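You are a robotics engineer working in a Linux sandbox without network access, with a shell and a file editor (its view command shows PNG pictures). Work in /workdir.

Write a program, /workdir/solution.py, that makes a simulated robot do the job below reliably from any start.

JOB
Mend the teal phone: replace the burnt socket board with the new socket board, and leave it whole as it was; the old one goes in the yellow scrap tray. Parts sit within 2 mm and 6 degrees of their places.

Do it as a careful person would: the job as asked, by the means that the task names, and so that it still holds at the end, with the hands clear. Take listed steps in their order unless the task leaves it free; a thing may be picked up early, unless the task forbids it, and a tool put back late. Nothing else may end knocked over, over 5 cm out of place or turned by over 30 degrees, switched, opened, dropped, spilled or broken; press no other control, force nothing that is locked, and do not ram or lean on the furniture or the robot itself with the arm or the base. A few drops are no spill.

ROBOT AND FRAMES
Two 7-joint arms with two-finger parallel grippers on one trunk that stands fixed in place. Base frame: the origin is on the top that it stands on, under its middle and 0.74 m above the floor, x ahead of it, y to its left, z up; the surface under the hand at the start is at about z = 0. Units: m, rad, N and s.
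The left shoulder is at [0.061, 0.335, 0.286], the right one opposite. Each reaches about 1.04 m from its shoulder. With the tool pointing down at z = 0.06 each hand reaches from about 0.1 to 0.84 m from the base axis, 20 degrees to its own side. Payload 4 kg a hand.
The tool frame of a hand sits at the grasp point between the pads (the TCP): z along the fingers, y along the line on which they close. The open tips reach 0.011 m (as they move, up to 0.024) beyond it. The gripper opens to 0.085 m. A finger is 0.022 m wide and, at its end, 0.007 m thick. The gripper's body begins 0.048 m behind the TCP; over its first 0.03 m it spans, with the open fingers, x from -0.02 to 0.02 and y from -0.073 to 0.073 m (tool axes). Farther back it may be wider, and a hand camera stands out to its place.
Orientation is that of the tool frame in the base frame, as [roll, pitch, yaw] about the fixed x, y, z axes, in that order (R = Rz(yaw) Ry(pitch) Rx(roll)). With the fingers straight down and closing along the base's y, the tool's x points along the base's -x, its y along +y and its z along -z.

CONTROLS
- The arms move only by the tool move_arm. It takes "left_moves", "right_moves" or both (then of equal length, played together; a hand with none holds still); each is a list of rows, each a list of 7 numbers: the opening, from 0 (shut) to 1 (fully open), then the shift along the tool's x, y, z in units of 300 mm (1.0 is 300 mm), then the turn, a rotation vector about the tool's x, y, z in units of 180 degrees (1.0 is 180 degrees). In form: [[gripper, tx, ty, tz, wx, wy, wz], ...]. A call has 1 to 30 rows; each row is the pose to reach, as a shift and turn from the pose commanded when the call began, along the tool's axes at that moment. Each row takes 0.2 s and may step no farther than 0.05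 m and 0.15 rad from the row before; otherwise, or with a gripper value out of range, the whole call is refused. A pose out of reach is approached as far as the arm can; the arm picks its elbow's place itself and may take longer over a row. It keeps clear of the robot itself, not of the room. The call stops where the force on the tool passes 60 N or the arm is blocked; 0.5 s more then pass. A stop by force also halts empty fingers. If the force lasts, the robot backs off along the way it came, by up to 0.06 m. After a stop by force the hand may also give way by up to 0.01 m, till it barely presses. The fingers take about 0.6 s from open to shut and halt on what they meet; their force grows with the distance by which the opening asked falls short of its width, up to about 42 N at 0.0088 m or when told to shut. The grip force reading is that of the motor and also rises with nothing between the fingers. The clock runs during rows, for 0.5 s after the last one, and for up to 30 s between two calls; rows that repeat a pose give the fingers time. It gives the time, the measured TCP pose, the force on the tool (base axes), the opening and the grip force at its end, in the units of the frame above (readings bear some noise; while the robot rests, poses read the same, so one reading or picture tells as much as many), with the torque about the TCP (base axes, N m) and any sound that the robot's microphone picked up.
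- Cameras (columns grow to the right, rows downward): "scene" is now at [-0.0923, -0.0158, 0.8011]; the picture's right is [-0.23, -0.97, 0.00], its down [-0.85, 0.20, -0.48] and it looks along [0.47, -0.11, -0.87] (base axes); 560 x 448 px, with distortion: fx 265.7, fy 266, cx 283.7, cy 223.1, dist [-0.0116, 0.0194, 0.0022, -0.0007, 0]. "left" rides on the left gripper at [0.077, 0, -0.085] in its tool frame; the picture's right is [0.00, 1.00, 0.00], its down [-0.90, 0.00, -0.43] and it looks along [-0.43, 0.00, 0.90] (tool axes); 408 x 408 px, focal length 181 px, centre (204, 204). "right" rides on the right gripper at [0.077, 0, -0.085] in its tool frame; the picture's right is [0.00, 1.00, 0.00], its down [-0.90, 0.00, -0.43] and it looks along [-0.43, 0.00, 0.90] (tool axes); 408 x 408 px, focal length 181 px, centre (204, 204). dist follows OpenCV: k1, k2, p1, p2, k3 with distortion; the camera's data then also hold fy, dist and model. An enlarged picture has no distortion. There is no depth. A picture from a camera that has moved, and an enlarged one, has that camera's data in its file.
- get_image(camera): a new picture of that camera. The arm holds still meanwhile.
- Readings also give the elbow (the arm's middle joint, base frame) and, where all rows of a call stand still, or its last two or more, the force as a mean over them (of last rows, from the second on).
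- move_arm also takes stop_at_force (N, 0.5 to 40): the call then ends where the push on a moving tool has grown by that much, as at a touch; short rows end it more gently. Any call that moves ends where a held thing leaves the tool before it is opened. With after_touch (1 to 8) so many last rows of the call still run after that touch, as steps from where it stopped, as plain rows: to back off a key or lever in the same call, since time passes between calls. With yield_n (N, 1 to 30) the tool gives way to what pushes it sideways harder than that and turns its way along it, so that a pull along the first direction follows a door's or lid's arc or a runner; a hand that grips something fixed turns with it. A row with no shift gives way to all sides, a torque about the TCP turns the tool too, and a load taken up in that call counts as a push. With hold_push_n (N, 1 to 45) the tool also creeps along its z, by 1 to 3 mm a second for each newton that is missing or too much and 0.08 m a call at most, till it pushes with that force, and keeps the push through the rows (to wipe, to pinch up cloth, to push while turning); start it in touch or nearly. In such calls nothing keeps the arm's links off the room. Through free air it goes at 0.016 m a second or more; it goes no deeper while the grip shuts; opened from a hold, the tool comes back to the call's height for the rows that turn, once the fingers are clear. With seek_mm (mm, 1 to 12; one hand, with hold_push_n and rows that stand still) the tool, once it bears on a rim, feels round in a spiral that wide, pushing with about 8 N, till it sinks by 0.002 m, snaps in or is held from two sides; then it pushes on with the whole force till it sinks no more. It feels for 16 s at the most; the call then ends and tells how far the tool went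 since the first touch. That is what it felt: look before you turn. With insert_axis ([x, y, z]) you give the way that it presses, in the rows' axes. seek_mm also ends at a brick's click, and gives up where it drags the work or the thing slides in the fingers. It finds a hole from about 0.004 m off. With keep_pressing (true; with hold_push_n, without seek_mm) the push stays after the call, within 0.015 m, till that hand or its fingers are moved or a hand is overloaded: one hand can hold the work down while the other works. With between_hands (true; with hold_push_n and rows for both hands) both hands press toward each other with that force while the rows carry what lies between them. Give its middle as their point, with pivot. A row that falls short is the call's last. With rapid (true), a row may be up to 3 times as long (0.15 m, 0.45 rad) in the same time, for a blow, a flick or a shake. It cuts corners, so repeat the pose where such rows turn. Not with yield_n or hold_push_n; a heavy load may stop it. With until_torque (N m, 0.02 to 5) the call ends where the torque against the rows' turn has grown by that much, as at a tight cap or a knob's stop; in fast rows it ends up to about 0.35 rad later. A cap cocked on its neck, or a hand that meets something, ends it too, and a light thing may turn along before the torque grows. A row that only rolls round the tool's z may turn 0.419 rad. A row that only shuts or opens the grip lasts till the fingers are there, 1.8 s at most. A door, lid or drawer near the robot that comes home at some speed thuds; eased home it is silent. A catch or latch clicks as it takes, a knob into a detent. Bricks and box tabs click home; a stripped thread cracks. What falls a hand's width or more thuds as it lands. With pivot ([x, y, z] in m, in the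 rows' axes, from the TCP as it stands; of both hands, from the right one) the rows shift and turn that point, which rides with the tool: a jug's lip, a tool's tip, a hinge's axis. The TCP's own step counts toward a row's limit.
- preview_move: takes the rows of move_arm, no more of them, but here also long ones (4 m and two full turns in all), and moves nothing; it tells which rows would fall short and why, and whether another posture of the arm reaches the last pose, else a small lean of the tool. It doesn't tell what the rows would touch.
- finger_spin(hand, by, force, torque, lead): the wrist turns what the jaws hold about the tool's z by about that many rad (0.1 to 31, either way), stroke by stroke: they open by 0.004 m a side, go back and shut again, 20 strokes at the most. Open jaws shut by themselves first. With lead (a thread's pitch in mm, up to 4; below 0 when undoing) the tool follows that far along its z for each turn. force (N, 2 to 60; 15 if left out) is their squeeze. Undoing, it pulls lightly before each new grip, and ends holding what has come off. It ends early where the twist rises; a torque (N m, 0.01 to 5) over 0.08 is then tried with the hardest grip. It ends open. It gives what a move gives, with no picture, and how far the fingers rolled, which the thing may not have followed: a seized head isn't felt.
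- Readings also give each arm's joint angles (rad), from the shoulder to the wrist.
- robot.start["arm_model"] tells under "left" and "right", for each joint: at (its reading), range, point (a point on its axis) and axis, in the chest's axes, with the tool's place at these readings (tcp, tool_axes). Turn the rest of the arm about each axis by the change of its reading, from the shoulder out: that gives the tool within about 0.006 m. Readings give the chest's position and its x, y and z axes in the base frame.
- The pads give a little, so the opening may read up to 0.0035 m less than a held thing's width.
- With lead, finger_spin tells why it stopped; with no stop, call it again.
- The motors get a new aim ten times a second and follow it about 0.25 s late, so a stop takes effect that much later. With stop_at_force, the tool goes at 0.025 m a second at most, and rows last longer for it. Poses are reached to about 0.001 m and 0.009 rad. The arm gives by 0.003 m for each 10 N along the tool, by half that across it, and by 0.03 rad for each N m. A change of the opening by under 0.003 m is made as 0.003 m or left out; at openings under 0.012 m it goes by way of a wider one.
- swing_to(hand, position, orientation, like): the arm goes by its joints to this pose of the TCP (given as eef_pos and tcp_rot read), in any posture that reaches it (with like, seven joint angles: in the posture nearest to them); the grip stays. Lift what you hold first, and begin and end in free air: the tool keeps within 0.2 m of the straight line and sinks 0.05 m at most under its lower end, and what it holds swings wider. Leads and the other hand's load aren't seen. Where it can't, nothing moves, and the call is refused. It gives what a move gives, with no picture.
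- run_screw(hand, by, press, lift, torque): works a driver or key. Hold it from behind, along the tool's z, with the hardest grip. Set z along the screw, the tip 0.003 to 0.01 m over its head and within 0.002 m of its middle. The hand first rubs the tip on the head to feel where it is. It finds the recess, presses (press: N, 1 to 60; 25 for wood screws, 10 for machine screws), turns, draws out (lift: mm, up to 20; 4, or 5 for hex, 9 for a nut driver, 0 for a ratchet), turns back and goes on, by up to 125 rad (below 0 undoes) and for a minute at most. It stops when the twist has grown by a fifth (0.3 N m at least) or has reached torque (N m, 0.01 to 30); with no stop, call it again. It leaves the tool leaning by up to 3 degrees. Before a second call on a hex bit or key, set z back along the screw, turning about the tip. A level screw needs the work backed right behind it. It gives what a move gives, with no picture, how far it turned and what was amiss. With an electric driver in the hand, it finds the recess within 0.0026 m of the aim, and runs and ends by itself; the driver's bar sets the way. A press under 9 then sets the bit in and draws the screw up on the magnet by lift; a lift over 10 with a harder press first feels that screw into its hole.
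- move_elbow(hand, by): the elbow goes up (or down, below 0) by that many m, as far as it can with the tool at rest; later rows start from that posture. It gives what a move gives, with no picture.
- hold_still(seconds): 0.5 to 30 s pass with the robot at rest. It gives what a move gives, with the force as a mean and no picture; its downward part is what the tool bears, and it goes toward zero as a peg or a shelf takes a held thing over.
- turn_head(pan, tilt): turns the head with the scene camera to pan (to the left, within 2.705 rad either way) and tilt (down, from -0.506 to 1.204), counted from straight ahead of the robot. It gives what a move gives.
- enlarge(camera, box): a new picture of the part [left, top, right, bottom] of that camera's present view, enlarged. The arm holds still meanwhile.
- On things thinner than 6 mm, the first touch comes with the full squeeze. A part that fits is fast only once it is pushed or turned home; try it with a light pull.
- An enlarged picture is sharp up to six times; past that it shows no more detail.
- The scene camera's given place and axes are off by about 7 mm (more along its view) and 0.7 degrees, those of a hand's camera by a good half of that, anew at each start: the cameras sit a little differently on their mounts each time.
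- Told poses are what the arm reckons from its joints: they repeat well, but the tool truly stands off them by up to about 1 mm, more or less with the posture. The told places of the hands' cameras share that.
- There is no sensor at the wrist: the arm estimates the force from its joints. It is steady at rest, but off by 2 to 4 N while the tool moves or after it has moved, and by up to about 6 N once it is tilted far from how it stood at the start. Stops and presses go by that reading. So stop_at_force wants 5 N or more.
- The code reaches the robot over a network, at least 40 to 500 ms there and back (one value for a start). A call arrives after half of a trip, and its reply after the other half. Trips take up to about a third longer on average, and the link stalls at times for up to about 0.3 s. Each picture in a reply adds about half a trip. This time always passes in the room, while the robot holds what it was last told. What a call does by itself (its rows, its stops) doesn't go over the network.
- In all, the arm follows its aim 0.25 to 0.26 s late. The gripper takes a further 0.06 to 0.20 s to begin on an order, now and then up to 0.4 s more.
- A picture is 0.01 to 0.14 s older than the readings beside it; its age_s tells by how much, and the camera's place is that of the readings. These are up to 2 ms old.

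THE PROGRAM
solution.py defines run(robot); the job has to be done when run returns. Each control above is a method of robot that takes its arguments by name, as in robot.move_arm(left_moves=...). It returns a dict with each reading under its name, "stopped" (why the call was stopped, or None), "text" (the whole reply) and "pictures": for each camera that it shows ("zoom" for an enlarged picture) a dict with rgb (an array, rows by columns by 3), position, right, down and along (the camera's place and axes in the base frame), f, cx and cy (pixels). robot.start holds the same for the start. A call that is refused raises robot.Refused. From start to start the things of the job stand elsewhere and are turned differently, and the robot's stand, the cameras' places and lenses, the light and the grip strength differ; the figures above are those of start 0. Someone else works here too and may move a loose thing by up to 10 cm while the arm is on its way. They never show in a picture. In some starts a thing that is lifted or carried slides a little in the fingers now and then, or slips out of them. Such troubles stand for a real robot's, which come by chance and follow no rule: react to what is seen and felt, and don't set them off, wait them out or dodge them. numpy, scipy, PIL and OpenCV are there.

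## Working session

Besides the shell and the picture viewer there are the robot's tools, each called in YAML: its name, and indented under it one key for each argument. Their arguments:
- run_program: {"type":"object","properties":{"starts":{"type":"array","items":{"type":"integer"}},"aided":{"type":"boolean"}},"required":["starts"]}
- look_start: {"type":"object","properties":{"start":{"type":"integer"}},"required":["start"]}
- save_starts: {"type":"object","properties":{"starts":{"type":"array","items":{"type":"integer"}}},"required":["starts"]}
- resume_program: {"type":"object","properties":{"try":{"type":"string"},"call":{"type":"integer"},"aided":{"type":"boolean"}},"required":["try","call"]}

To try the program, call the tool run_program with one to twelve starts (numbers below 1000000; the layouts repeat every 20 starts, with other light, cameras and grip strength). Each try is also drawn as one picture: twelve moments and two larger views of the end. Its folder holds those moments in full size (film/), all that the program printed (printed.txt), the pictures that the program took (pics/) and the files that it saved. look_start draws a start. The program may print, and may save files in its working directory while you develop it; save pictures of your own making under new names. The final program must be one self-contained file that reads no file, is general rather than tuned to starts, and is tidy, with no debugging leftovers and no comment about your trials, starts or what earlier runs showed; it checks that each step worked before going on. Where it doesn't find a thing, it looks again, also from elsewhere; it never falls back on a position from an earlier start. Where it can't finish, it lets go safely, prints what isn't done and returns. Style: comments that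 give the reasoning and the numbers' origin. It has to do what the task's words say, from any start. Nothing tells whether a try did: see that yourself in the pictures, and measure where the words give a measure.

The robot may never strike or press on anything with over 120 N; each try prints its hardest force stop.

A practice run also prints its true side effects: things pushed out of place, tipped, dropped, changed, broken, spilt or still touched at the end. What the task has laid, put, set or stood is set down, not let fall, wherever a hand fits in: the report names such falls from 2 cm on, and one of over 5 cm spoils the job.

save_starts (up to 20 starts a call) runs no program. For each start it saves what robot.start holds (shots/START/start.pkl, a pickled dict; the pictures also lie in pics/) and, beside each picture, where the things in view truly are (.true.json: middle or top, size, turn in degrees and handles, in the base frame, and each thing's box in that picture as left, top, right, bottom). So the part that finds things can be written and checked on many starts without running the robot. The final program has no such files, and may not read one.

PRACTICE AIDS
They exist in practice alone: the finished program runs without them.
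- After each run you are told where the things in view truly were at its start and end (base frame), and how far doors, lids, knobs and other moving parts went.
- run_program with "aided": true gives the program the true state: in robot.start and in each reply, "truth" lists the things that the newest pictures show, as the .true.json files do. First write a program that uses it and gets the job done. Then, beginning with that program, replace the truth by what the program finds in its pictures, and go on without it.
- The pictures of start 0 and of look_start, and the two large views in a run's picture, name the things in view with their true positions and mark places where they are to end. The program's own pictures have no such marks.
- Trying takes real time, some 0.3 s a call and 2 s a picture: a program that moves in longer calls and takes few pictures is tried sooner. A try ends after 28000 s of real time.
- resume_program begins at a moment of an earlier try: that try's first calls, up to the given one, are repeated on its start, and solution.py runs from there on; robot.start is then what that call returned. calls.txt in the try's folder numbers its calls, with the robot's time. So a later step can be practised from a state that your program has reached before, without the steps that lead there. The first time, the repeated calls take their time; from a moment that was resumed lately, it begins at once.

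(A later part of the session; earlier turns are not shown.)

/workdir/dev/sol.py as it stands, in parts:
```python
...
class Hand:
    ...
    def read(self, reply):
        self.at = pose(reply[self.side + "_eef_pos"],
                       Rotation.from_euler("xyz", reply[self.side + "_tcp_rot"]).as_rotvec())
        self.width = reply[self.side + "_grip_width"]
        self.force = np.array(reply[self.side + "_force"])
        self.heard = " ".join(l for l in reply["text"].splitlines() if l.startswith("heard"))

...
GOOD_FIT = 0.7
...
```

```bash
cd /workdir && sed -n '700,$p' dev/sol.py; cat dev/hook.py
```

```text
    def sight(self, view, face):
        """The view and shape by which to find a face."""
        if face is SPEAKER_UNDERSIDE:
            # It is as black as the holder, whose edges would be taken for its own.
            view = view.without(carry(self.phone, np.vstack([PLATE * (1.02, 1.03, 1), CRADLE])))
        return view, face

    def overlook(self, x, y):
        """The whole view from a lookout, and its two enlarged halves."""
        self.travel(flat(x, y, LOOKOUT_HEIGHT) @ DOWN, FULL_OPENING)
        size = self.whole["rgb"].shape[0]
        # Beyond the upper 56 % of the picture lie only the gripper and the leaflet.
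        part = round(0.56 * size)
        return [self.look()] + [self.look((left, 0, left + part, part)) for left in (0, size - part)]

    def scan(self, views, thing, heights, ruled_out=()):
        """Where the thing seems to be in the views from a lookout, or None."""
        mat = Mat(views[0])

        def allowed(x, y):
            mask = mat.spans(x, y)
            for T in ruled_out:
                mask = mask & (np.hypot(x - T[0, 3], y - T[1, 3]) > 0.025)
            return mask

        cell = max(1.2 * MM, thing.radius / 45)
        score, T = max((search(*self.sight(view, face), (*BENCH, z), BENCH_HALF, thing.yaws(), cell, allowed)
                        for view in (views[:1] if thing.radius > 0.04 else views[1:])
                        for face in thing.faces for z in heights), key=lambda found: found[0])
        return T if score > 0.4 else None

    def recognise(self, part, near):
        """Looks for the part around a place, whichever way up and however tilted; or None."""
        self.travel(in_reach(flat(*near[:2, 3], SAFE_HEIGHT) @ DOWN), FULL_OPENING)
        view = self.look(self.box_around(near[:3, 3], part.radius + 0.06))
        best = GOOD_FIT, None, part.face
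        for face, z in itertools.product(part.faces, part.size[2] + SUPPORTS):
            sight = self.sight(view, face)
            score, rough = search(*sight, (*near[:2, 3], z), 0.055, part.yaws(), max(MM, part.radius / 45))
            if score < 0.3:
                continue
            for tilt in [(0, 0, 0), (0.3, 0, 0), (-0.3, 0, 0), (0, 0.3, 0), (0, -0.3, 0)]:
                T, share = fit([sight], rough @ pose(turn=tilt), (5, 5, 5, 12, 12, 8),
                               (4, 3, 2, 1.5, 1, 0.8, 0.6))
                if share > best[0]:
                    best = share, T, face
        _, T, part.face = best
        return T

    def guesses(self, part):
        """Yields where the part may be: where it was, around there, then anywhere."""
        if part.pose is not None:
            yield part.pose
            yield self.recognise(part, part.pose)
        # From afar the two boards look alike.
        ruled_out = [self.burnt.pose] if part is self.new else []
        for lookout in LOOKOUTS:
            views = self.overlook(*lookout)
            for _ in range(2):
                place = self.scan(views, part, part.size[2] + SUPPORTS, ruled_out)
                if place is None:
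                    break
                yield self.recognise(part, place)
                ruled_out.append(place)

    def spot(self, part, guess):
        """Looks from 30 mm above the grip. Sets the part's pose and gives the view, or None."""
        height = max((guess @ part.grip)[2, 3] + 0.03, EMPTY_HEIGHT)
        self.travel(in_reach(flat(*guess[:2, 3], height, facing(yaw_of(guess))) @ DOWN), part.opening)
        view = self.look(self.box_around(guess[:3, 3], part.radius + 0.018))
        sight = self.sight(view, part.face)
        _, rough = search(*sight, guess[:3, 3], 0.012, part.yaws(yaw_of(guess), 10 * DEG), 0.7 * MM)
        T, share = max((fit([sight], start, (3, 3, 3, 5, 5, 4)) for start in (guess, rough)),
                       key=lambda found: found[1])
        if share < GOOD_FIT:
            return None
        part.pose = T
        if part is not self.back and self.in_seat(part, 5 * MM, 5 * MM, 10 * DEG):
            self.check_phone(view)
        return view

    def find(self, part):
        """Ends above the part, with its pose fresh from the view that it gives."""
        for guess in self.guesses(part):
            view = None if guess is None else self.spot(part, guess)
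            if view is not None:
                return view
        raise Setback(f"the {part.name} isn't to be seen")

    def find_tray(self):
        for lookout in LOOKOUTS:
            self.tray.pose = self.scan(self.overlook(*lookout), self.tray, [TRAY_RIM])
            if self.tray.pose is not None:
                return
        raise Stuck("the scrap tray isn't to be seen")

    def check_phone(self, view):
        """Takes the open phone's pose anew, since the arm's own reckoning drifts by up to 1 mm."""
        T, share = fit([(view, OPEN_PHONE)], self.phone, (1, 1, 0.5, 0.02, 0.02, 0.3))
        if share > GOOD_FIT:
            self.phone = levelled(T)

    def settle(self, part, view):
        """Makes the part's pose exact where it lies level, and on a support of known height.

        One picture tells a small part's height only to a millimetre or so.
        """
        if tilt_of(part.pose) > 4 * DEG:
            return
        heights = self.phone[2, 3] - PHONE_TOP + part.size[2] + np.array([0.0, PARTS_BOARD])
        if self.in_seat(part, 4 * MM, 4 * MM, 8 * DEG):
            heights = np.array([(self.phone @ part.seat)[2, 3]])
        z = heights[abs(heights - part.pose[2, 3]).argmin()]
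        part.pose = levelled(part.pose)
        if abs(z - part.pose[2, 3]) < 2 * MM:
            part.pose, _ = fit([self.sight(view, part.face)], at_height(part.pose, z),
                               (2, 2, 0.2, 0.05, 0.05, 2))

    # ------------------------------------------------------------ how a part lies

    def in_seat(self, part, aside, above, angle):
        off = inverse(self.phone @ part.seat) @ part.pose
        return (part.face is part.faces[0] and np.linalg.norm(off[:2, 3]) < aside
                and off[2, 3] < above and np.linalg.norm(turn_of(off)) < angle)

    def is_home(self, part):
        return part.fitted and self.in_seat(part, 1.5 * MM, 1.4 * MM, 4 * DEG)

    def on_holder(self, part):
        return overlap(part.corners(part.pose), carry(self.phone, PLATE))

    def on_mat(self, part):
        return (part.pose[2, 3] < part.size[2] + 3.5 * MM and tilt_of(part.pose) < 5 * DEG
                and not self.on_holder(part))

    def in_tray(self, part):
        return part.face is BOARD_ON_YELLOW and part.pose[2, 3] < TRAY_RIM - 8 * MM

    # ------------------------------------------------------------ getting ready

    def get_ready(self):
        """Moves the left arm aside and gives the right one a roomy posture."""
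        left = Hand(self.robot, "left")
        for hand in (left, self.hand):
            # The hands start above the leaflet, which is 0.265 m high and leans away.
            hand.shift((-0.03, 0, 0.35 - hand.at[2, 3]))
        left.shift(np.array([0.35, 0.4, 0.35]) - left.at[:3, 3])
        # With the elbow up and out, no joint comes near its limit over the bench.
        self.hand.swing(flat(0.33, -0.15, 0.35) @ DOWN, [-0.6, 0.38, -1.6, 1.66, 0.38, 1.5, 2.1])
        self.travel(flat(*LOOKOUTS[0], LOOKOUT_HEIGHT) @ DOWN, FULL_OPENING)
        rgb = self.picture()["rgb"]
        # The mat fills most of the picture's upper middle, so it is the median there.
        height, width = rgb.shape[:2]
        self.gain = MAT / np.median(rgb[:height * 2 // 5, width // 6:-width // 6], (0, 1))

    def map_bench(self):
        """Maps the mat, and notes where the phone, the tray and the new board roughly are."""
        heights = {self.back: PHONE_TOP, self.tray: TRAY_RIM, self.new: PARTS_BOARD + 3 * MM}
        for lookout in LOOKOUTS:
            views = self.overlook(*lookout)
            self.mat = self.mat or Mat(views[0])
            for thing, z in heights.items():
                if thing.pose is None:
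                    thing.pose = self.scan(views, thing, [z])
            if all(thing.pose is not None for thing in heights):
                break
        if self.back.pose is None:
            raise Stuck("the teal phone isn't to be seen")
        # The margins take in the holder and the parts board, and the lookout's slant.
        for thing, margin in ((self.back, 0.04), (self.tray, 0.025), (self.new, 0.045)):
            if thing.pose is not None:
                self.mat.paint(self.mat.tall, thing.corners(thing.pose, margin), 0)

    def calibrate(self):
        """Measures how the camera truly sits, from the fingers' outline against bare mat."""
        # The camera looks ahead at a slant, so the mat behind the pads lies farther on.
        backdrop, tried = block((-12, 95), (-42, 42)), []
        for _ in range(3):
            spot = self.mat.free_spot([backdrop], YAWS, BENCH, 0.015, tried)
            if spot is None:
                break
            self.travel(at_height(spot, EMPTY_HEIGHT) @ DOWN, 0.058)
            self.hand.lower(0.05, 0.01, 10)
            pairs = []
            for opening in (0.058, 0.04, 0.024):
                self.hand.fingers(opening)
                picture = self.picture(self.box_around(self.hand.at[:3, 3], opening / 2 + 0.022))
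                pads = finger_pads(self.hand.width).moved(inverse(told_camera(picture)) @ self.hand.at)
                pairs.append((View(picture, np.eye(4), self.gain), pads))
            # The camera's told place is off by about 4 mm and 0.4 degrees.
            T, share = fit(pairs, np.eye(4), (4, 4, 4, 0.4, 0.4, 0.4), (10, 8, 5, 3, 1.5, 0.8, 0.6))
            if share > GOOD_FIT:
                self.correction = inverse(T)
                return
            tried.append(carry(spot, backdrop / 4))
        raise Stuck("the fingers can't be made out in the hand camera")

    def find_phone(self):
        self.find(self.back)
        self.phone = levelled(self.back.pose)
        self.speaker.pose, self.burnt.pose = (self.phone @ p.seat for p in (self.speaker, self.burnt))

    # ------------------------------------------------------------ a part that lies badly

    def free_spot(self, part, bodies, yaws, near, room, tried=()):
        """A spot on the mat that keeps off the other things of the job, as they now lie."""
        others = [thing.corners(thing.pose, 3 * MM)
                  for thing in (self.back, self.speaker, self.burnt, self.new, self.tray)
                  if thing is not part and thing.pose is not None]
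        return self.mat.free_spot(bodies, yaws, near, room, others + list(tried))

    def wipe(self, part, start, way, floor=0.0):
        """Puts the fingertips down at start and draws them along way, to push or drag the part.

        The pads grip a level part better than the mat does.
        """
        hand = self.hand
        across = np.ptp(part.corners(part.pose)[:, :2] @ (way[1], -way[0])) / np.linalg.norm(way)
        opening = 0.04 if across > 0.09 else 0.0
        # The fingers' narrow sides lead, and so does the camera if it can.
        yaw = facing(np.arctan2(-way[1], -way[0]))
        self.travel(in_reach(flat(*start, EMPTY_HEIGHT, yaw) @ DOWN), opening)
        if hand.lower(floor + tip_reach(opening) - 2 * MM, 2 * MM, 6) > 0.7 * MM:
            # The arm's give makes this a push of 5 N.
            hand.shift((0, 0, -1.5 * MM))
        hand.shift((*way, 0), 3 * MM, stop_at_force=20)
        part.pose = at_height(levelled(pose((*way / 2, 0)) @ part.pose), part.size[2])

    def wipe_off_holder(self, part):
        """Wipes outward over the holder's plate, as close to the phone as the fingers fit."""
        x, y, _ = carry(inverse(self.phone), part.pose[:3, 3])
        corners = carry(inverse(self.phone), part.corners(part.pose))
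        out, floor = np.array([0, np.sign(y), 0]), 0.0
        if abs(y) < 0.025:
            out, start = np.array([np.sign(x), 0, 0]), (np.sign(x) * 0.091, y, 0)
        elif corners[:, 2].max() > 0:
            # It leans on the phone: first pass just over the battery, from behind its edge.
            start, floor = (x, np.sign(y) * 0.005, 0), self.phone[2, 3] + 1.5 * MM
        else:
            start = (x, np.sign(y) * 0.043, 0)
        way = self.phone[:3, :3] @ out * (0.04 if floor else 0.02)
        self.wipe(part, carry(self.phone, start)[:2], way[:2], floor)

    def lay_right(self, part):
        """Moves a part that lies where the fingers can't take it; tells whether it did."""
        x, y, z = carry(inverse(self.phone), part.pose[:3, 3])
        middle = part.pose[:2, 3]
        if abs(x) < 0.077 and abs(y) < 0.029 and z > -0.012:
            return False
        if self.on_holder(part):
            self.wipe_off_holder(part)
            return True
        if tilt_of(part.pose) > 7 * DEG:
            downhill = part.pose[:2, 2] / np.linalg.norm(part.pose[:2, 2])
            uphill = ((middle - part.corners(part.pose)[:, :2]) @ downhill).max()
            self.wipe(part, middle - downhill * (uphill + 5 * MM), downhill * 0.02)
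            return True
        if self.on_mat(part):
            spot = self.free_spot(part, part.footprint(inverse(part.grip)),
                                  [facing(yaw_of(part.pose))], middle, 2 * MM)
            if spot is not None and 5 * MM < np.linalg.norm(spot[:2, 3] - middle) < 0.06:
                way = spot[:2, 3] - middle
                self.wipe(part, middle, way * (1 + 3 * MM / np.linalg.norm(way)))
                return True
        return False

    # ------------------------------------------------------------ handling

    def pick(self, part):
        hand = self.hand
        tool = part.pose @ part.grip
        tool = in_reach(tool @ pose(turn=(0, 0, facing(yaw_of(tool)) - yaw_of(tool))))
        if not hand.move(raised(tool, 7 * MM), 0.01, stop_at_force=10):
            raise Setback(f"the fingers didn't get down to the {part.name}")
        hand.move(raised(tool, 4 * MM), 2 * MM, stop_at_force=8)
        if hand.lower(tool[2, 3], 2 * MM, 7) > 1.5 * MM:
            raise Setback(f"the fingers met something above the {part.name}")
        # 12 mm under its width gives the hardest grip.
        hand.fingers(part.width - 12 * MM)
        if abs(hand.width - part.width) > 3 * MM:
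            raise Setback(f"the fingers missed the {part.name}")
        hand.hold = inverse(hand.at) @ part.pose
        self.check_grip(part)
        hand.held, part.fitted = part, False
        # The arm gives by 3 mm for 10 N, so 12 mm is a pull of up to 40 N on the catches.
        hand.shift((0, 0, 12 * MM), 1.5 * MM)

    def check_grip(self, part):
        """Measures how the part lies in the fingers; gives the view of what is around it."""
        hand = self.hand
        expected = hand.at @ hand.hold
        view = self.look(self.box_around(expected[:3, 3] - (0, 0, 4 * MM), part.radius + 0.018))
        _, rough = search(view, part.face, expected[:3, 3], 0.012, [yaw_of(expected)], 0.7 * MM)
        # Flat pads fix y, roll and yaw; the part can only slide in x and z, and pitch.
        T, share = max((fit([(view, part.face)], start, (3, 1, 0.6, 1, 2, 1))
                        for start in (expected, rough)), key=lambda found: found[1])
        if share < GOOD_FIT:
            raise Setback(f"the {part.name} isn't to be made out in the fingers")
        hand.hold = inverse(hand.at) @ T
        return view.without(part.corners(T))

    def set_down(self, floor):
        """Lowers the held part onto a surface at this height; tells whether it got there."""
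        hand = self.hand
        tips = carry(hand.at, [(x, 0, tip_reach(hand.width)) for x in (-0.006, 0.006)])
        lowest = min(hand.held.corners(hand.at @ hand.hold)[:, 2].min(), tips[:, 2].min())
        touch = hand.at[2, 3] - (lowest - floor)
        hand.lower(touch + 5 * MM, 0.01, 9)
        return hand.lower(touch - 2 * MM, 1.5 * MM, 6) < 7 * MM

    def park(self, part):
        """Lays the held part level on bare mat."""
        hand = self.hand
        tool = inverse(hand.hold)
        tool = flat(0, 0, 0, -yaw_of(tool)) @ tool
        tool[:3, 3] = 0, 0, CARRY_HEIGHT
        bodies, tried = part.footprint(DOWN @ tool @ hand.hold), []
        for _ in range(4):
            spot = self.free_spot(part, bodies, YAWS, hand.at[:2, 3], 0.02, tried)
            if spot is None:
                break
            self.travel(spot @ tool)
            if self.set_down(0.0):
                hand.let_go()
                return
            tried.append(carry(spot, bodies[0]))
        raise Setback(f"no place on the mat took the {part.name}")

    def over_tray(self):
        """The tool's pose over the tray's middle: closing along its length, or fit to lean."""
        x, y = self.tray.pose[:2, 3]
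        away = np.array([x, y]) - SHOULDER
        yaw = wrap(yaw_of(self.tray.pose), np.pi)
        if np.linalg.norm(away) < TOO_CLOSE:
            yaw = np.arctan2(away[1], away[0])
        return in_reach(flat(x, y, CARRY_HEIGHT, yaw) @ DOWN)

    def scrap(self, part):
        """Sets the held board down in the tray, which may have been moved meanwhile."""
        tray = self.tray
        for _ in range(4):
            self.travel(self.over_tray())
            score, seen = search(self.look(), TRAY, tray.pose[:3, 3], 0.13, tray.yaws(), 1.5 * MM)
            if score < 0.4:
                tray.pose = None
                raise Setback("the scrap tray has gone from its place")
            moved, tray.pose = np.linalg.norm(seen[:2, 3] - tray.pose[:2, 3]), seen
            if moved < 0.01 and self.set_down(TRAY_FLOOR):
                self.hand.let_go()
                part.face = BOARD_ON_YELLOW
                return
        raise Setback("the burnt board didn't get down into the tray")

    def check_square(self, part):
        """A part goes into its seat only if it is held about as planned."""
        off = part.grip @ self.hand.hold
        if (abs(off[0, 3]) > max(4 * MM, part.size[0] / 8) or abs(off[2, 3]) > 3.5 * MM
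                or np.linalg.norm(turn_of(off)) > 7 * DEG):
            raise Setback(f"the {part.name} sits askew in the fingers")

    def insert(self, part):
        """Lowers the held part into its seat and lets go of it."""
        hand = self.hand
        self.check_square(part)
        self.travel(at_height(self.phone @ part.seat @ part.grip, CARRY_HEIGHT))
        # The pins take a board that is up to 1.2 mm off, so the retries step by 0.9 mm.
        for nudge in [(0, 0), (0, 0), (0.9, 0), (-0.9, 0), (0, 0.9), (0, -0.9)]:
            hand.move(raised(self.phone @ part.seat @ part.grip, 9 * MM), 0.01, stop_at_force=10)
            view = self.check_grip(part)
            self.check_square(part)
            if part is not self.back:
                self.check_phone(view)
            lies = levelled(DOWN @ hand.hold)
            tool = self.phone @ part.seat @ flat(*np.multiply(nudge, MM), 0) @ inverse(lies) @ DOWN
            # The board's pins stand 3.7 mm high, so it is lined up just above them.
            hand.move(raised(tool, 5 * MM), 2 * MM, stop_at_force=8)
            hand.move(at_height(tool, hand.aim[2, 3] - 1 * MM), 2 * MM, stop_at_force=8)
            hand.lower(tool[2, 3] - 1.5 * MM, 1.2 * MM, 6)
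            # Catches hold a part 1.2 mm up; on a rim or on the pins' points it stays 3 mm up.
            tips = hand.at[2, 3] - tip_reach(hand.width)
            if (hand.at[2, 3] - tool[2, 3] < (2.2 if part.thumb is not None else 1.5) * MM
                    or part is self.new and tips < self.phone[2, 3] - BODY_RIM + 0.8 * MM):
                hand.let_go()
                return
        raise Setback(f"the {part.name} doesn't go into its seat")

    def press_home(self, part):
        """Presses with the shut fingertips, since in the grip the part would slide first."""
        hand = self.hand
        if self.spot(part, part.pose) is None or not self.in_seat(part, 1.5 * MM, 2.6 * MM, 4 * DEG):
            raise Setback(f"the {part.name} doesn't lie in its seat")
        touch = self.phone @ part.seat @ part.thumb
        self.travel(at_height(touch, EMPTY_HEIGHT))
        hand.fingers(0.0)
        hand.move(raised(touch, 4 * MM), 0.01, stop_at_force=10)
        # The arm gives by 3 mm for 10 N; such catches take 45 N at the most.
        for depth in (3, 5.5, 8, 10.5, 13):
            hand.move(raised(touch, -depth * MM), 1.5 * MM)
            if "snap" in hand.heard:
                hand.move(raised(touch, 10 * MM), 0.005)
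                return
        hand.move(raised(touch, 10 * MM), 0.005)
        raise Setback(f"the {part.name} didn't snap home")

    def fit_in(self, part):
        self.insert(part)
        if part.thumb is not None:
            self.press_home(part)
        part.fitted = True

    def withdraw(self):
        """Frees the hand without dropping anything, and lifts it clear."""
        hand = self.hand
        try:
            if hand.held:
                self.park(hand.held)
        except Setback:
            pass
        if hand.held:
            part, hand.held = hand.held, None
            hand.lower(0.02, 2 * MM, 6)
            part.pose = levelled(hand.at @ hand.hold)
        if hand.at[2, 3] < CARRY_HEIGHT - 5 * MM:
            hand.fingers(min(max(hand.opening, hand.width + 6 * MM), FULL_OPENING))
        hand.shift((0, 0, max(EMPTY_HEIGHT - hand.at[2, 3], 0)), 0.01)

    def bring(self, part, put, is_there):
        """Takes the part from wherever it is and puts it away, till it is seen to be there."""
        wipes = 0
        for _ in range(20):
            try:
                if part is self.burnt and self.tray.pose is None:
                    self.find_tray()
                view = self.find(part)
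                if is_there(part):
                    return
                self.settle(part, view)
                if wipes < 5 and self.lay_right(part):
                    wipes += 1
                    continue
                wipes = 0
                if part.face is not part.faces[0] and put == self.fit_in:
                    raise Stuck(f"the {part.name} lies upside down")
                self.pick(part)
                put(part)
            except Setback as setback:
                print(f"Trying again: {setback}.")
                self.withdraw()
        raise Stuck(f"the {part.name} couldn't be brought to its place")


def run(robot):
    job = Job(robot)
    steps = [("get the arms ready", job.get_ready),
             ("map the bench", job.map_bench),
             ("measure the hand camera", job.calibrate),
             ("find the phone", job.find_phone),
             ("take the back off", lambda: job.bring(job.back, job.park, job.on_mat)),
             ("take the loudspeaker out", lambda: job.bring(job.speaker, job.park, job.on_mat)),
             ("put the burnt board in the tray", lambda: job.bring(job.burnt, job.scrap, job.in_tray)),
             ("set the new board on its pins", lambda: job.bring(job.new, job.fit_in, job.is_home)),
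             ("snap the loudspeaker in", lambda: job.bring(job.speaker, job.fit_in, job.is_home)),
             ("snap the back on", lambda: job.bring(job.back, job.fit_in, job.is_home))]
    try:
        while steps:
            steps[0][1]()
            steps.pop(0)
        print("The phone is mended.")
    except (Setback, Stuck, robot.Refused) as trouble:
        print(f"Stopped: {trouble}. Not done: {'; '.join(name for name, _ in steps)}.")
        job.withdraw()
    job.hand.shift((0, 0, max(0.18 - job.hand.at[2, 3], 0)))


# ======== DEV HOOK
import pickle as _pk, time as _time, sys as _sys
np.set_printoptions(precision=2, suppress=True, linewidth=220)
_LOG = open('log.txt', 'w')
def _log(*a): print(*a, file=_LOG, flush=True)
def _six(T): return np.r_[T[:3, 3] / MM, turn_of(T) / DEG]
def _who(n=2):
    f = _sys._getframe(n); names = []
    while f and len(names) < 3:
        if f.f_code.co_name not in ('move', 'shift', '<genexpr>', '<listcomp>', '<lambda>', 'w', 'picture', 'look'): names.append(f.f_code.co_name)
        f = f.f_back
    return '<'.join(names)
class _Robot:
    def __init__(s, r): s._r = r; s.start = r.start; s.Refused = r.Refused; s.n = 0; s.pics = []
    def __getattr__(s, name):
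        fn = getattr(s._r, name)
        def w(**k):
            r = fn(**k); s.n += 1
            extra = [l[:170] for l in r['text'].split('\n') if 'reach' in l or not l.startswith(('left', 'right', 'chest', 'head pan', 'time'))]
            if name in ('move_arm', 'swing_to'):
                R = Rotation.from_euler('xyz', r['right_tcp_rot']).as_matrix() @ DOWN[:3, :3]
                _log(s.n, 't%.0f' % r['time'], _who(), np.array(r['right_eef_pos']) * 1000, np.degrees(Rotation.from_matrix(R).as_rotvec()).round(1), 'F', np.array(r['right_force']), 'w%.1f' % (r['right_grip_width'] * 1000), 'g%.0f' % r['right_gripper_force'], *extra)
            else:
                _log(s.n, 'PIC', _who(), k.get('box'))
                for t in r.get('truth', []):
                    if 'centre' in t and any(w in t['name'] for w in ('socket', 'phone', 'speaker', 'tray')): _log('      truth', t['name'], t['centre'], t['yaw'], t['tilt'])
            return r
        return w
_fit = fit
def fit(pairs, start, spread, *a):
    T, q = _fit(pairs, start, spread, *a)
    if 'recognise' not in _who(): _log('    fit', _who(), 'q%.2f' % q, _six(T), 'd', _six(inverse(start) @ T))
    return T, q
_search = search
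def search(*a):
    s, T = _search(*a); _log('    search', _who(), '%.2f' % s, _six(T)); return s, T
_look = Job.look
_PICS = []
def look(self, box=None):
    v = _look(self, box)
    _PICS.append(dict(n=self.robot.n, who=_who(), rgb=np.clip(v.rgb, 0, 255).astype(np.uint8), clear=v.clear > 0, camera=v.camera, f=v.f, centre=v.centre, at=self.hand.at, width=self.hand.width, phone=self.phone))
    return v
Job.look = look
_grip = Job.check_grip
def check_grip(self, part):
    try: return _grip(self, part)
    finally: _log('    hold off nominal', _six(part.grip @ self.hand.hold))
Job.check_grip = check_grip
_withdraw = Job.withdraw
def withdraw(self):
    _log('!!!!', _sys.exc_info()[1]); _withdraw(self)
Job.withdraw = withdraw
_recognise = Job.recognise
def recognise(self, part, near):
    T = _recognise(self, part, near); _log('    RECOG', part.name, part.faces.index(part.face), None if T is None else _six(T)); return T
Job.recognise = recognise
_wipe = Job.wipe
def wipe(self, part, start, way, floor=0.0):
    _log('!!!! WIPE', part.name, _six(part.pose), 'start', np.array(start) / MM, 'way', way / MM, floor); _wipe(self, part, start, way, floor)
Job.wipe = wipe
_init = Job.__init__
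_JOBS = []
def __init__(self, robot):
    _init(self, robot); _JOBS.append(self)
Job.__init__ = __init__
_run = run
def run(robot):
    try: _run(_Robot(robot))
    finally: _dump()
def _dump():
    _pk.dump(_PICS, open('views.pkl', 'wb')); j = _JOBS[0]
    _pk.dump(dict(correction=j.correction, gain=j.gain, mount=j.mount, phone=j.phone, mat=j.mat and vars(j.mat)), open('state.pkl', 'wb'))
```

```bash
cd /workdir && python3 - <<'E'
s=open('dev/sol.py').read()
s=s.replace("""                if share > best[0]:
                    best = share, T, face
        _, T, part.face = best""","""                # An underside is a bare outline, which the top face has as well.
                merit = share + 0.2 * (face is part.faces[0])
                if share > GOOD_FIT and merit > best[0]:
                    best = merit, T, face
        _, T, part.face = best""")
s=s.replace("best = GOOD_FIT, None, part.face","best = 0.0, None, part.face")
open('dev/sol.py','w').write(s)
E
cat dev/sol.py dev/hook.py > solution.py; ls runs | tail -5; cat dev/o1.py | head -50
```

```text
021_start14
021_start18
021_start6
021_start8
022_start6
# offline: recognise on the dropped parts (low views) and parking spots
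from lv import *
import time
class R: start=pickle.load(open('shots/0/start.pkl','rb'))
for s in (6,8,10,12,14,18):
    V=load(f'021_start{s}')
    for n,name,t in pickle.load(open(f'runs/021_start{s}/truths.pkl','rb')):
        j=Job(R); j.phone=V[n].p['phone']; j.travel=lambda *a:None; j.look=lambda b:V[n]; j.box_around=lambda *a:None
        part={p.name:p for p in (j.back,j.speaker,j.burnt,j.new)}[name]
        c=np.array(t['centre']); t0=time.time()
        T=j.recognise(part,flat(c[0]+0.01,c[1]-0.01,0.003))
        if T is None: print(s,n,name,'NONE',t['tilt']); continue
        part.pose=T
        m=carry(T,(0,0,-part.size[2]/2))
        print(s,n,name,'face',part.faces.index(part.face),'err',(m-c)/MM,'tilt %.0f/%d'%(tilt_of(T)/DEG,t['tilt']),'yaw err %.0f'%(wrap(yaw_of(T)-np.radians(t['yaw']+90),np.pi)/DEG),'holder',j.on_holder(part),'%.1fs'%(time.time()-t0))
```

run_program:
  starts: [20,21,22,23]

```text
start 20: the program ran to its end; ended at 228 s after 165 calls; force stops 0; side effects: none; picture: runs/023_start20/film.png
truly, at the start (base frame, m): new socket board middle [0.163, 0.103, 0.015], turned -63.0 degrees; teal phone back middle [0.274, -0.04, 0.031], turned -90.0 degrees; yellow scrap tray top [0.305, -0.197, 0.004], turned -84.0 degrees; leaflet middle [0.512, -0.064, 0.133], turned -78.0 degrees; yellow scrap tray middle [0.305, -0.197, 0.011], turned -84.0 degrees; pencil middle [0.599, 0.236, 0.089], turned -9.0 degrees; pen middle [0.613, 0.208, 0.075], turned 49.0 degrees; pen middle [0.639, 0.204, 0.075], turned 111.0 degrees; pencil middle [0.662, 0.225, 0.089], turned 170.0 degrees; marker pen middle [0.627, 0.247, 0.072], turned 37.0 degrees; blue metal sleeve middle [0.381, 0.285, 0.043], turned -90.0 degrees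; purple round cell middle [0.304, 0.241, 0.037], turned -90.0 degrees; pot of pens middle [0.63, 0.231, 0.049], turned -70.0 degrees; purple round cell middle [0.304, 0.273, 0.037], turned -90.0 degrees; purple round cell middle [0.304, 0.305, 0.037], turned -90.0 degrees
truly, at the end (base frame, m): teal phone back middle [0.274, -0.04, 0.031], turned -90.0 degrees; burnt socket board middle [0.302, -0.194, 0.006], turned -84.0 degrees; yellow scrap tray top [0.305, -0.197, 0.004], turned -84.0 degrees; yellow scrap tray middle [0.305, -0.197, 0.011], turned -84.0 degrees; leaflet middle [0.512, -0.064, 0.133], turned -78.0 degrees; small parts board middle [0.163, 0.103, 0.007], turned -63.0 degrees; orange dust cap middle [0.234, 0.22, 0.005], turned -90.0 degrees; purple round cell middle [0.304, 0.241, 0.037], turned -90.0 degrees; purple round cell middle [0.304, 0.369, 0.037], turned -90.0 degrees; purple round cell middle [0.304, 0.337, 0.037], turned -90.0 degrees; orange dust cap middle [0.179, 0.22, 0.005], turned -90.0 degrees; blue metal sleeve middle [0.381, 0.285, 0.043], turned -90.0 degrees; purple round cell middle [0.304, 0.305, 0.037], turned -90.0 degrees; purple round cell middle [0.304, 0.273, 0.037], turned -90.0 degrees; leaflet middle [0.548, 0.5, 0.133], turned -90.0 degrees; black cell holder middle [0.304, 0.305, 0.008], turned -90.0 degrees
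Trying again: the fingers met something above the phone back.
The phone is mended.

start 21: the program ran to its end; ended at 192 s after 152 calls; force stops 0; side effects: none; picture: runs/023_start21/film.png
truly, at the start (base frame, m): new socket board middle [0.223, 0.094, 0.015], turned -119.0 degrees; teal phone back middle [0.274, -0.04, 0.031], turned -90.0 degrees; yellow scrap tray top [0.153, -0.177, 0.004], turned -110.0 degrees; pencil middle [0.599, 0.236, 0.089], turned -9.0 degrees; pen middle [0.613, 0.208, 0.075], turned 49.0 degrees; pen middle [0.639, 0.204, 0.075], turned 111.0 degrees; leaflet middle [0.488, -0.149, 0.133], turned -87.0 degrees; pencil middle [0.662, 0.225, 0.089], turned 170.0 degrees; marker pen middle [0.627, 0.247, 0.072], turned 37.0 degrees; blue metal sleeve middle [0.381, 0.285, 0.043], turned -90.0 degrees; pen middle [0.649, 0.252, 0.075], turned -132.0 degrees; purple round cell middle [0.304, 0.241, 0.037], turned -90.0 degrees; pot of pens middle [0.63, 0.231, 0.049], turned -70.0 degrees; purple round cell middle [0.304, 0.273, 0.037], turned -90.0 degrees; purple round cell middle [0.304, 0.305, 0.037], turned -90.0 degrees; small parts board middle [0.223, 0.094, 0.007], turned -119.0 degrees
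truly, at the end (base frame, m): new socket board middle [0.223, -0.04, 0.03], turned -90.0 degrees; teal phone back middle [0.274, -0.04, 0.031], turned -90.0 degrees; burnt socket board middle [0.151, -0.186, 0.006], turned -31.0 degrees; yellow scrap tray top [0.153, -0.177, 0.004], turned -110.0 degrees; small parts board middle [0.223, 0.094, 0.007], turned -119.0 degrees; yellow scrap tray middle [0.153, -0.177, 0.011], turned -110.0 degrees; leaflet middle [0.488, -0.149, 0.133], turned -87.0 degrees; orange dust cap middle [0.234, 0.22, 0.005], turned -90.0 degrees; purple round cell middle [0.304, 0.241, 0.037], turned -90.0 degrees; purple round cell middle [0.304, 0.369, 0.037], turned -90.0 degrees; purple round cell middle [0.304, 0.337, 0.037], turned -90.0 degrees; orange dust cap middle [0.179, 0.22, 0.005], turned -90.0 degrees; blue metal sleeve middle [0.381, 0.285, 0.043], turned -90.0 degrees; purple round cell middle [0.304, 0.305, 0.037], turned -90.0 degrees; purple round cell middle [0.304, 0.273, 0.037], turned -90.0 degrees; leaflet middle [0.548, 0.5, 0.133], turned -90.0 degrees
The phone is mended.

start 22: the program ran to its end; ended at 253 s after 152 calls; force stops 0; side effects: none; picture: runs/023_start22/film.png
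truly, at the start (base frame, m): new socket board middle [0.192, -0.1, 0.015], turned -119.0 degrees; teal phone back middle [0.324, -0.14, 0.031], turned -90.0 degrees; yellow scrap tray top [0.36, -0.313, 0.004], turned -73.0 degrees; pencil middle [0.649, 0.136, 0.089], turned -9.0 degrees; pen middle [0.663, 0.108, 0.075], turned 49.0 degrees; blue metal sleeve middle [0.431, 0.185, 0.043], turned -90.0 degrees; purple round cell middle [0.354, 0.141, 0.037], turned -90.0 degrees; pen middle [0.689, 0.104, 0.075], turned 111.0 degrees; yellow scrap tray middle [0.36, -0.313, 0.011], turned -73.0 degrees; purple round cell middle [0.354, 0.173, 0.037], turned -90.0 degrees; pencil middle [0.712, 0.125, 0.089], turned 170.0 degrees; marker pen middle [0.677, 0.147, 0.072], turned 37.0 degrees; leaflet middle [0.588, -0.251, 0.133], turned -96.0 degrees; purple round cell middle [0.354, 0.205, 0.037], turned -90.0 degrees; pot of pens middle [0.68, 0.131, 0.049], turned -70.0 degrees; orange dust cap middle [0.284, 0.12, 0.005], turned -90.0 degrees
truly, at the end (base frame, m): new socket board middle [0.273, -0.14, 0.03], turned -90.0 degrees; teal phone back middle [0.324, -0.14, 0.031], turned -90.0 degrees; burnt socket board middle [0.361, -0.318, 0.006], turned -74.0 degrees; yellow scrap tray top [0.36, -0.313, 0.004], turned -73.0 degrees; small parts board middle [0.192, -0.1, 0.007], turned -119.0 degrees; yellow scrap tray middle [0.36, -0.313, 0.011], turned -73.0 degrees; leaflet middle [0.588, -0.251, 0.133], turned -96.0 degrees; orange dust cap middle [0.284, 0.12, 0.005], turned -90.0 degrees; purple round cell middle [0.354, 0.141, 0.037], turned -90.0 degrees; orange dust cap middle [0.229, 0.12, 0.005], turned -90.0 degrees; purple round cell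 middle [0.354, 0.269, 0.037], turned -90.0 degrees; steel assembly stand middle [0.314, 0.4, 0.009], turned -90.0 degrees; purple round cell middle [0.354, 0.173, 0.037], turned -90.0 degrees; purple round cell middle [0.354, 0.237, 0.037], turned -90.0 degrees; leaflet middle [0.598, 0.4, 0.133], turned -90.0 degrees; blue metal sleeve middle [0.431, 0.185, 0.043], turned -90.0 degrees
The phone is mended.

start 23: the program ran to its end; ended at 188 s after 155 calls; force stops 0; side effects: none; picture: runs/023_start23/film.png
truly, at the start (base frame, m): new socket board middle [0.317, 0.138, 0.015], turned -75.0 degrees; teal phone back middle [0.274, -0.04, 0.031], turned -90.0 degrees; yellow scrap tray top [0.149, -0.161, 0.004], turned -60.0 degrees; pencil middle [0.599, 0.236, 0.089], turned -9.0 degrees; pen middle [0.613, 0.208, 0.075], turned 49.0 degrees; blue metal sleeve middle [0.381, 0.285, 0.043], turned -90.0 degrees; purple round cell middle [0.304, 0.241, 0.037], turned -90.0 degrees; pen middle [0.639, 0.204, 0.075], turned 111.0 degrees; leaflet middle [0.549, -0.149, 0.133], turned -92.0 degrees; purple round cell middle [0.304, 0.273, 0.037], turned -90.0 degrees; marker pen middle [0.627, 0.247, 0.072], turned 37.0 degrees; pencil middle [0.662, 0.225, 0.089], turned 170.0 degrees; small parts board middle [0.317, 0.138, 0.007], turned -75.0 degrees; pen middle [0.649, 0.252, 0.075], turned -132.0 degrees; purple round cell middle [0.304, 0.305, 0.037], turned -90.0 degrees; pot of pens middle [0.63, 0.231, 0.049], turned -70.0 degrees
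truly, at the end (base frame, m): new socket board middle [0.223, -0.04, 0.03], turned -90.0 degrees; teal phone back middle [0.274, -0.04, 0.031], turned -90.0 degrees; burnt socket board middle [0.145, -0.169, 0.006], turned -27.0 degrees; yellow scrap tray top [0.148, -0.161, 0.004], turned -60.0 degrees; yellow scrap tray middle [0.148, -0.161, 0.011], turned -60.0 degrees; small parts board middle [0.317, 0.138, 0.007], turned -75.0 degrees; leaflet middle [0.549, -0.149, 0.133], turned -92.0 degrees; orange dust cap middle [0.234, 0.22, 0.005], turned -90.0 degrees; purple round cell middle [0.304, 0.241, 0.037], turned -90.0 degrees; purple round cell middle [0.304, 0.369, 0.037], turned -90.0 degrees; purple round cell middle [0.304, 0.337, 0.037], turned -90.0 degrees; orange dust cap middle [0.179, 0.22, 0.005], turned -90.0 degrees; blue metal sleeve middle [0.381, 0.285, 0.043], turned -90.0 degrees; purple round cell middle [0.304, 0.305, 0.037], turned -90.0 degrees; purple round cell middle [0.304, 0.273, 0.037], turned -90.0 degrees; leaflet middle [0.548, 0.5, 0.133], turned -90.0 degrees
The phone is mended.
```

```bash
cd /workdir && grep -n '!!!!\|RECOG' runs/023_start2*/log.txt; grep -n -B22 -A28 '!!!! the fingers met' runs/023_start20/log.txt | cut -c1-230
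```

```text
runs/023_start20/log.txt:215:!!!! the fingers met something above the phone back
runs/023_start20/log.txt:228:    RECOG phone back 0 [298.34 132.99   5.47  -0.73  -0.44   2.13]
193-113 t160 travel<press_home<fit_in [237.7 -40.4  74.2] [-0.1  0.1 -0.1] F [0.5 0.4 2.5] w54.1 g0
194-114 t162 fingers<press_home<fit_in [237.8 -40.7  74.4] [-0.1 -0.1 -0.1] F [0.5 0.4 2.4] w0.0 g23
195-115 t163 press_home<fit_in<bring [237.3 -41.   60.2] [-0.1 -0.   0. ] F [ 1.1 -0.6  2.3] w0.0 g23
196-116 t165 press_home<fit_in<bring [237.3 -39.9  58. ] [-0.1 -0.2 -0.1] F [ 0.6 -2.1 12.6] w0.0 g26
197-117 t166 press_home<fit_in<bring [237.4 -40.4  57. ] [-0.1 -0.1 -0.1] F [ 0.4 -2.6 15.5] w0.0 g26 heard: snap
198-118 t168 press_home<fit_in<bring [237.6 -40.8  67.2] [-0.1 -0.1 -0.1] F [-1.6  0.  -0.6] w0.0 g23
199-119 t169 travel<spot<find [237.1 -40.2  74.9] [-0.1 -0.1 -0.1] F [-1.4  0.3 -1.5] w0.0 g23
200-120 t170 travel<spot<find [232.9 -40.1  81.6] [-0.   0.4 -0.1] F [-0.7  1.6 -0.6] w54.5 g0
201-121 PIC spot<find<bring [155, 162, 259, 266]
202-    search spot<find<bring 0.99 [231.64 -40.41  33.83   0.     0.     0.07]
203-    fit spot<find<bring q1.00 [232.44 -40.41  32.73  -0.43   0.45   0.1 ] d [ 0.01 -0.09 -1.11  0.05  0.04  0.04]
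204-    fit spot<find<bring q1.00 [232.44 -40.41  32.73  -0.43   0.45   0.1 ] d [ 0.8  -0.   -1.1  -0.43  0.45  0.04]
205-    fit check_phone<spot<find q0.98 [274.39 -40.43  34.87  -0.     0.    -0.02] d [-0.07  0.25 -0.03 -0.    0.    0.01]
206-122 t172 travel<spot<find [291.   77.5  74. ] [-0.1  0.2  0.4] F [ 1.9 -0.4 -1.3] w72.5 g0
207-123 PIC spot<find<bring [118, 117, 296, 295]
208-    search spot<find<bring 1.00 [291.79  77.38   7.24   0.     0.     0.38]
209-    fit spot<find<bring q1.00 [292.06  77.27   7.15  -0.61   0.48   0.4 ] d [ 0.16 -0.21 -0.09 -0.11  0.04  0.02]
210-    fit spot<find<bring q1.00 [292.06  77.27   7.15  -0.6    0.48   0.4 ] d [ 0.26 -0.11 -0.09 -0.6   0.48  0.02]
211-    fit settle<bring<run q0.91 [291.2   77.2    7.62  -0.     0.     0.37] d [-0.86 -0.07 -0.24 -0.    0.   -0.03]
212-124 t175 pick<bring<run [291.3  77.4  28.4] [0.1 0.1 0.3] F [1.2 0.2 2.1] w72.5 g0
213-125 t176 pick<bring<run [292.   77.2  25.3] [0.  0.  0.4] F [0.7 0.  2.5] w72.5 g0
214-126 t178 lower<pick<bring [291.8  77.9  22.5] [0.3 0.  0.4] F [ 0.2 -0.1  5.8] w72.9 g1
215:!!!! the fingers met something above the phone back
216-127 t179 fingers<withdraw<withdraw [291.7  76.8  20.7] [-0.  -0.   0.3] F [ 0.5 -0.6  3.8] w78.9 g0
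217-128 t181 withdraw<withdraw<bring [291.8  77.3  74.6] [0.  0.  0.4] F [ 0.9  0.8 -1. ] w78.9 g0
218-129 t182 travel<spot<find [290.6  77.3  74.5] [0.  0.  0.4] F [ 1.5  0.8 -0.8] w72.0 g0
219-130 PIC spot<find<bring [117, 117, 295, 295]
220-    search spot<find<bring 0.12 [298.1   86.9    7.62   0.     0.    -5.63]
221-    fit spot<find<bring q0.00 [291.2   77.2    7.62  -0.     0.     0.37] d [-0.  0. -0. -0.  0.  0.]
222-    fit spot<find<bring q0.06 [297.9   86.56   7.53  -0.01   0.24  -5.95] d [-0.16 -0.35 -0.09 -0.02  0.24 -0.32]
223-131 t184 travel<recognise<recognise [290.8  77.  120.7] [0.  0.  0.4] F [0.5 0.4 0.4] w84.9 g0
224-132 PIC recognise<recognise<guesses [99, 82, 313, 296]
225-    search recognise<recognise<guesses 1.00 [297.04 131.71   9.     0.     0.     2.07]
226-    search recognise<recognise<guesses 0.68 [289.43 128.67  19.     0.     0.     2.07]
227-    search recognise<recognise<guesses 0.52 [277.26 119.54  37.     0.     0.     4.14]
228-    RECOG phone back 0 [298.34 132.99   5.47  -0.73  -0.44   2.13]
229-133 t186 travel<spot<find [297.7 133.8 119.5] [-0.2 -0.2  2.1] F [ 0.3 -0.4 -0.2] w72.0 g0
230-134 t189 travel<spot<find [298.3 132.5  74.7] [-0.1  0.2  2. ] F [1.4 1.3 0.6] w72.0 g0
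231-135 PIC spot<find<bring [119, 116, 295, 292]
232-    search spot<find<bring 0.93 [298.94 132.19   5.47   0.     0.     2.13]
233-    fit spot<find<bring q1.00 [298.17 132.53   7.26  -0.48   0.44   2.39] d [-0.17 -0.47  1.78  0.26  0.88  0.26]
234-    fit spot<find<bring q1.00 [298.17 132.53   7.26  -0.47   0.45   2.39] d [-0.75  0.37  1.79 -0.46  0.46  0.26]
235-    fit settle<bring<run q0.91 [297.46 132.44   7.65  -0.     0.     2.36] d [-0.71 -0.06 -0.22 -0.    0.   -0.03]
236-136 t192 pick<bring<run [297.3 132.3  27.3] [-0.1  0.2  2.6] F [-0.1  1.6  0.8] w72.0 g0
237-137 t193 pick<bring<run [297.6 132.6  25.1] [-0.1  0.1  2.6] F [ 0.   1.  -0.4] w72.0 g0
238-138 t194 lower<pick<bring [297.9 132.9  20.4] [-0.1  0.2  2.6] F [0.1 1.1 1.3] w72.0 g0
239-139 t196 fingers<pick<bring [297.8 132.9  20.5] [-0.2 -0.3  2.1] F [1.  0.6 0.8] w58.0 g36
240-140 PIC check_grip<check_grip<pick [87, 114, 327, 354]
241-    search check_grip<check_grip<pick 0.77 [298.06 132.34   7.65   0.     0.     2.36]
242-    fit check_grip<check_grip<pick q1.00 [298.83 132.6    7.24  -0.35   0.35   2.37] d [ 1.37  0.1  -0.41 -0.34  0.35  0.  ]
243-    fit check_grip<check_grip<pick q1.00 [298.83 132.6    7.24  -0.34   0.35   2.37] d [ 0.77  0.22 -0.41 -0.34  0.35  0.  ]
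```

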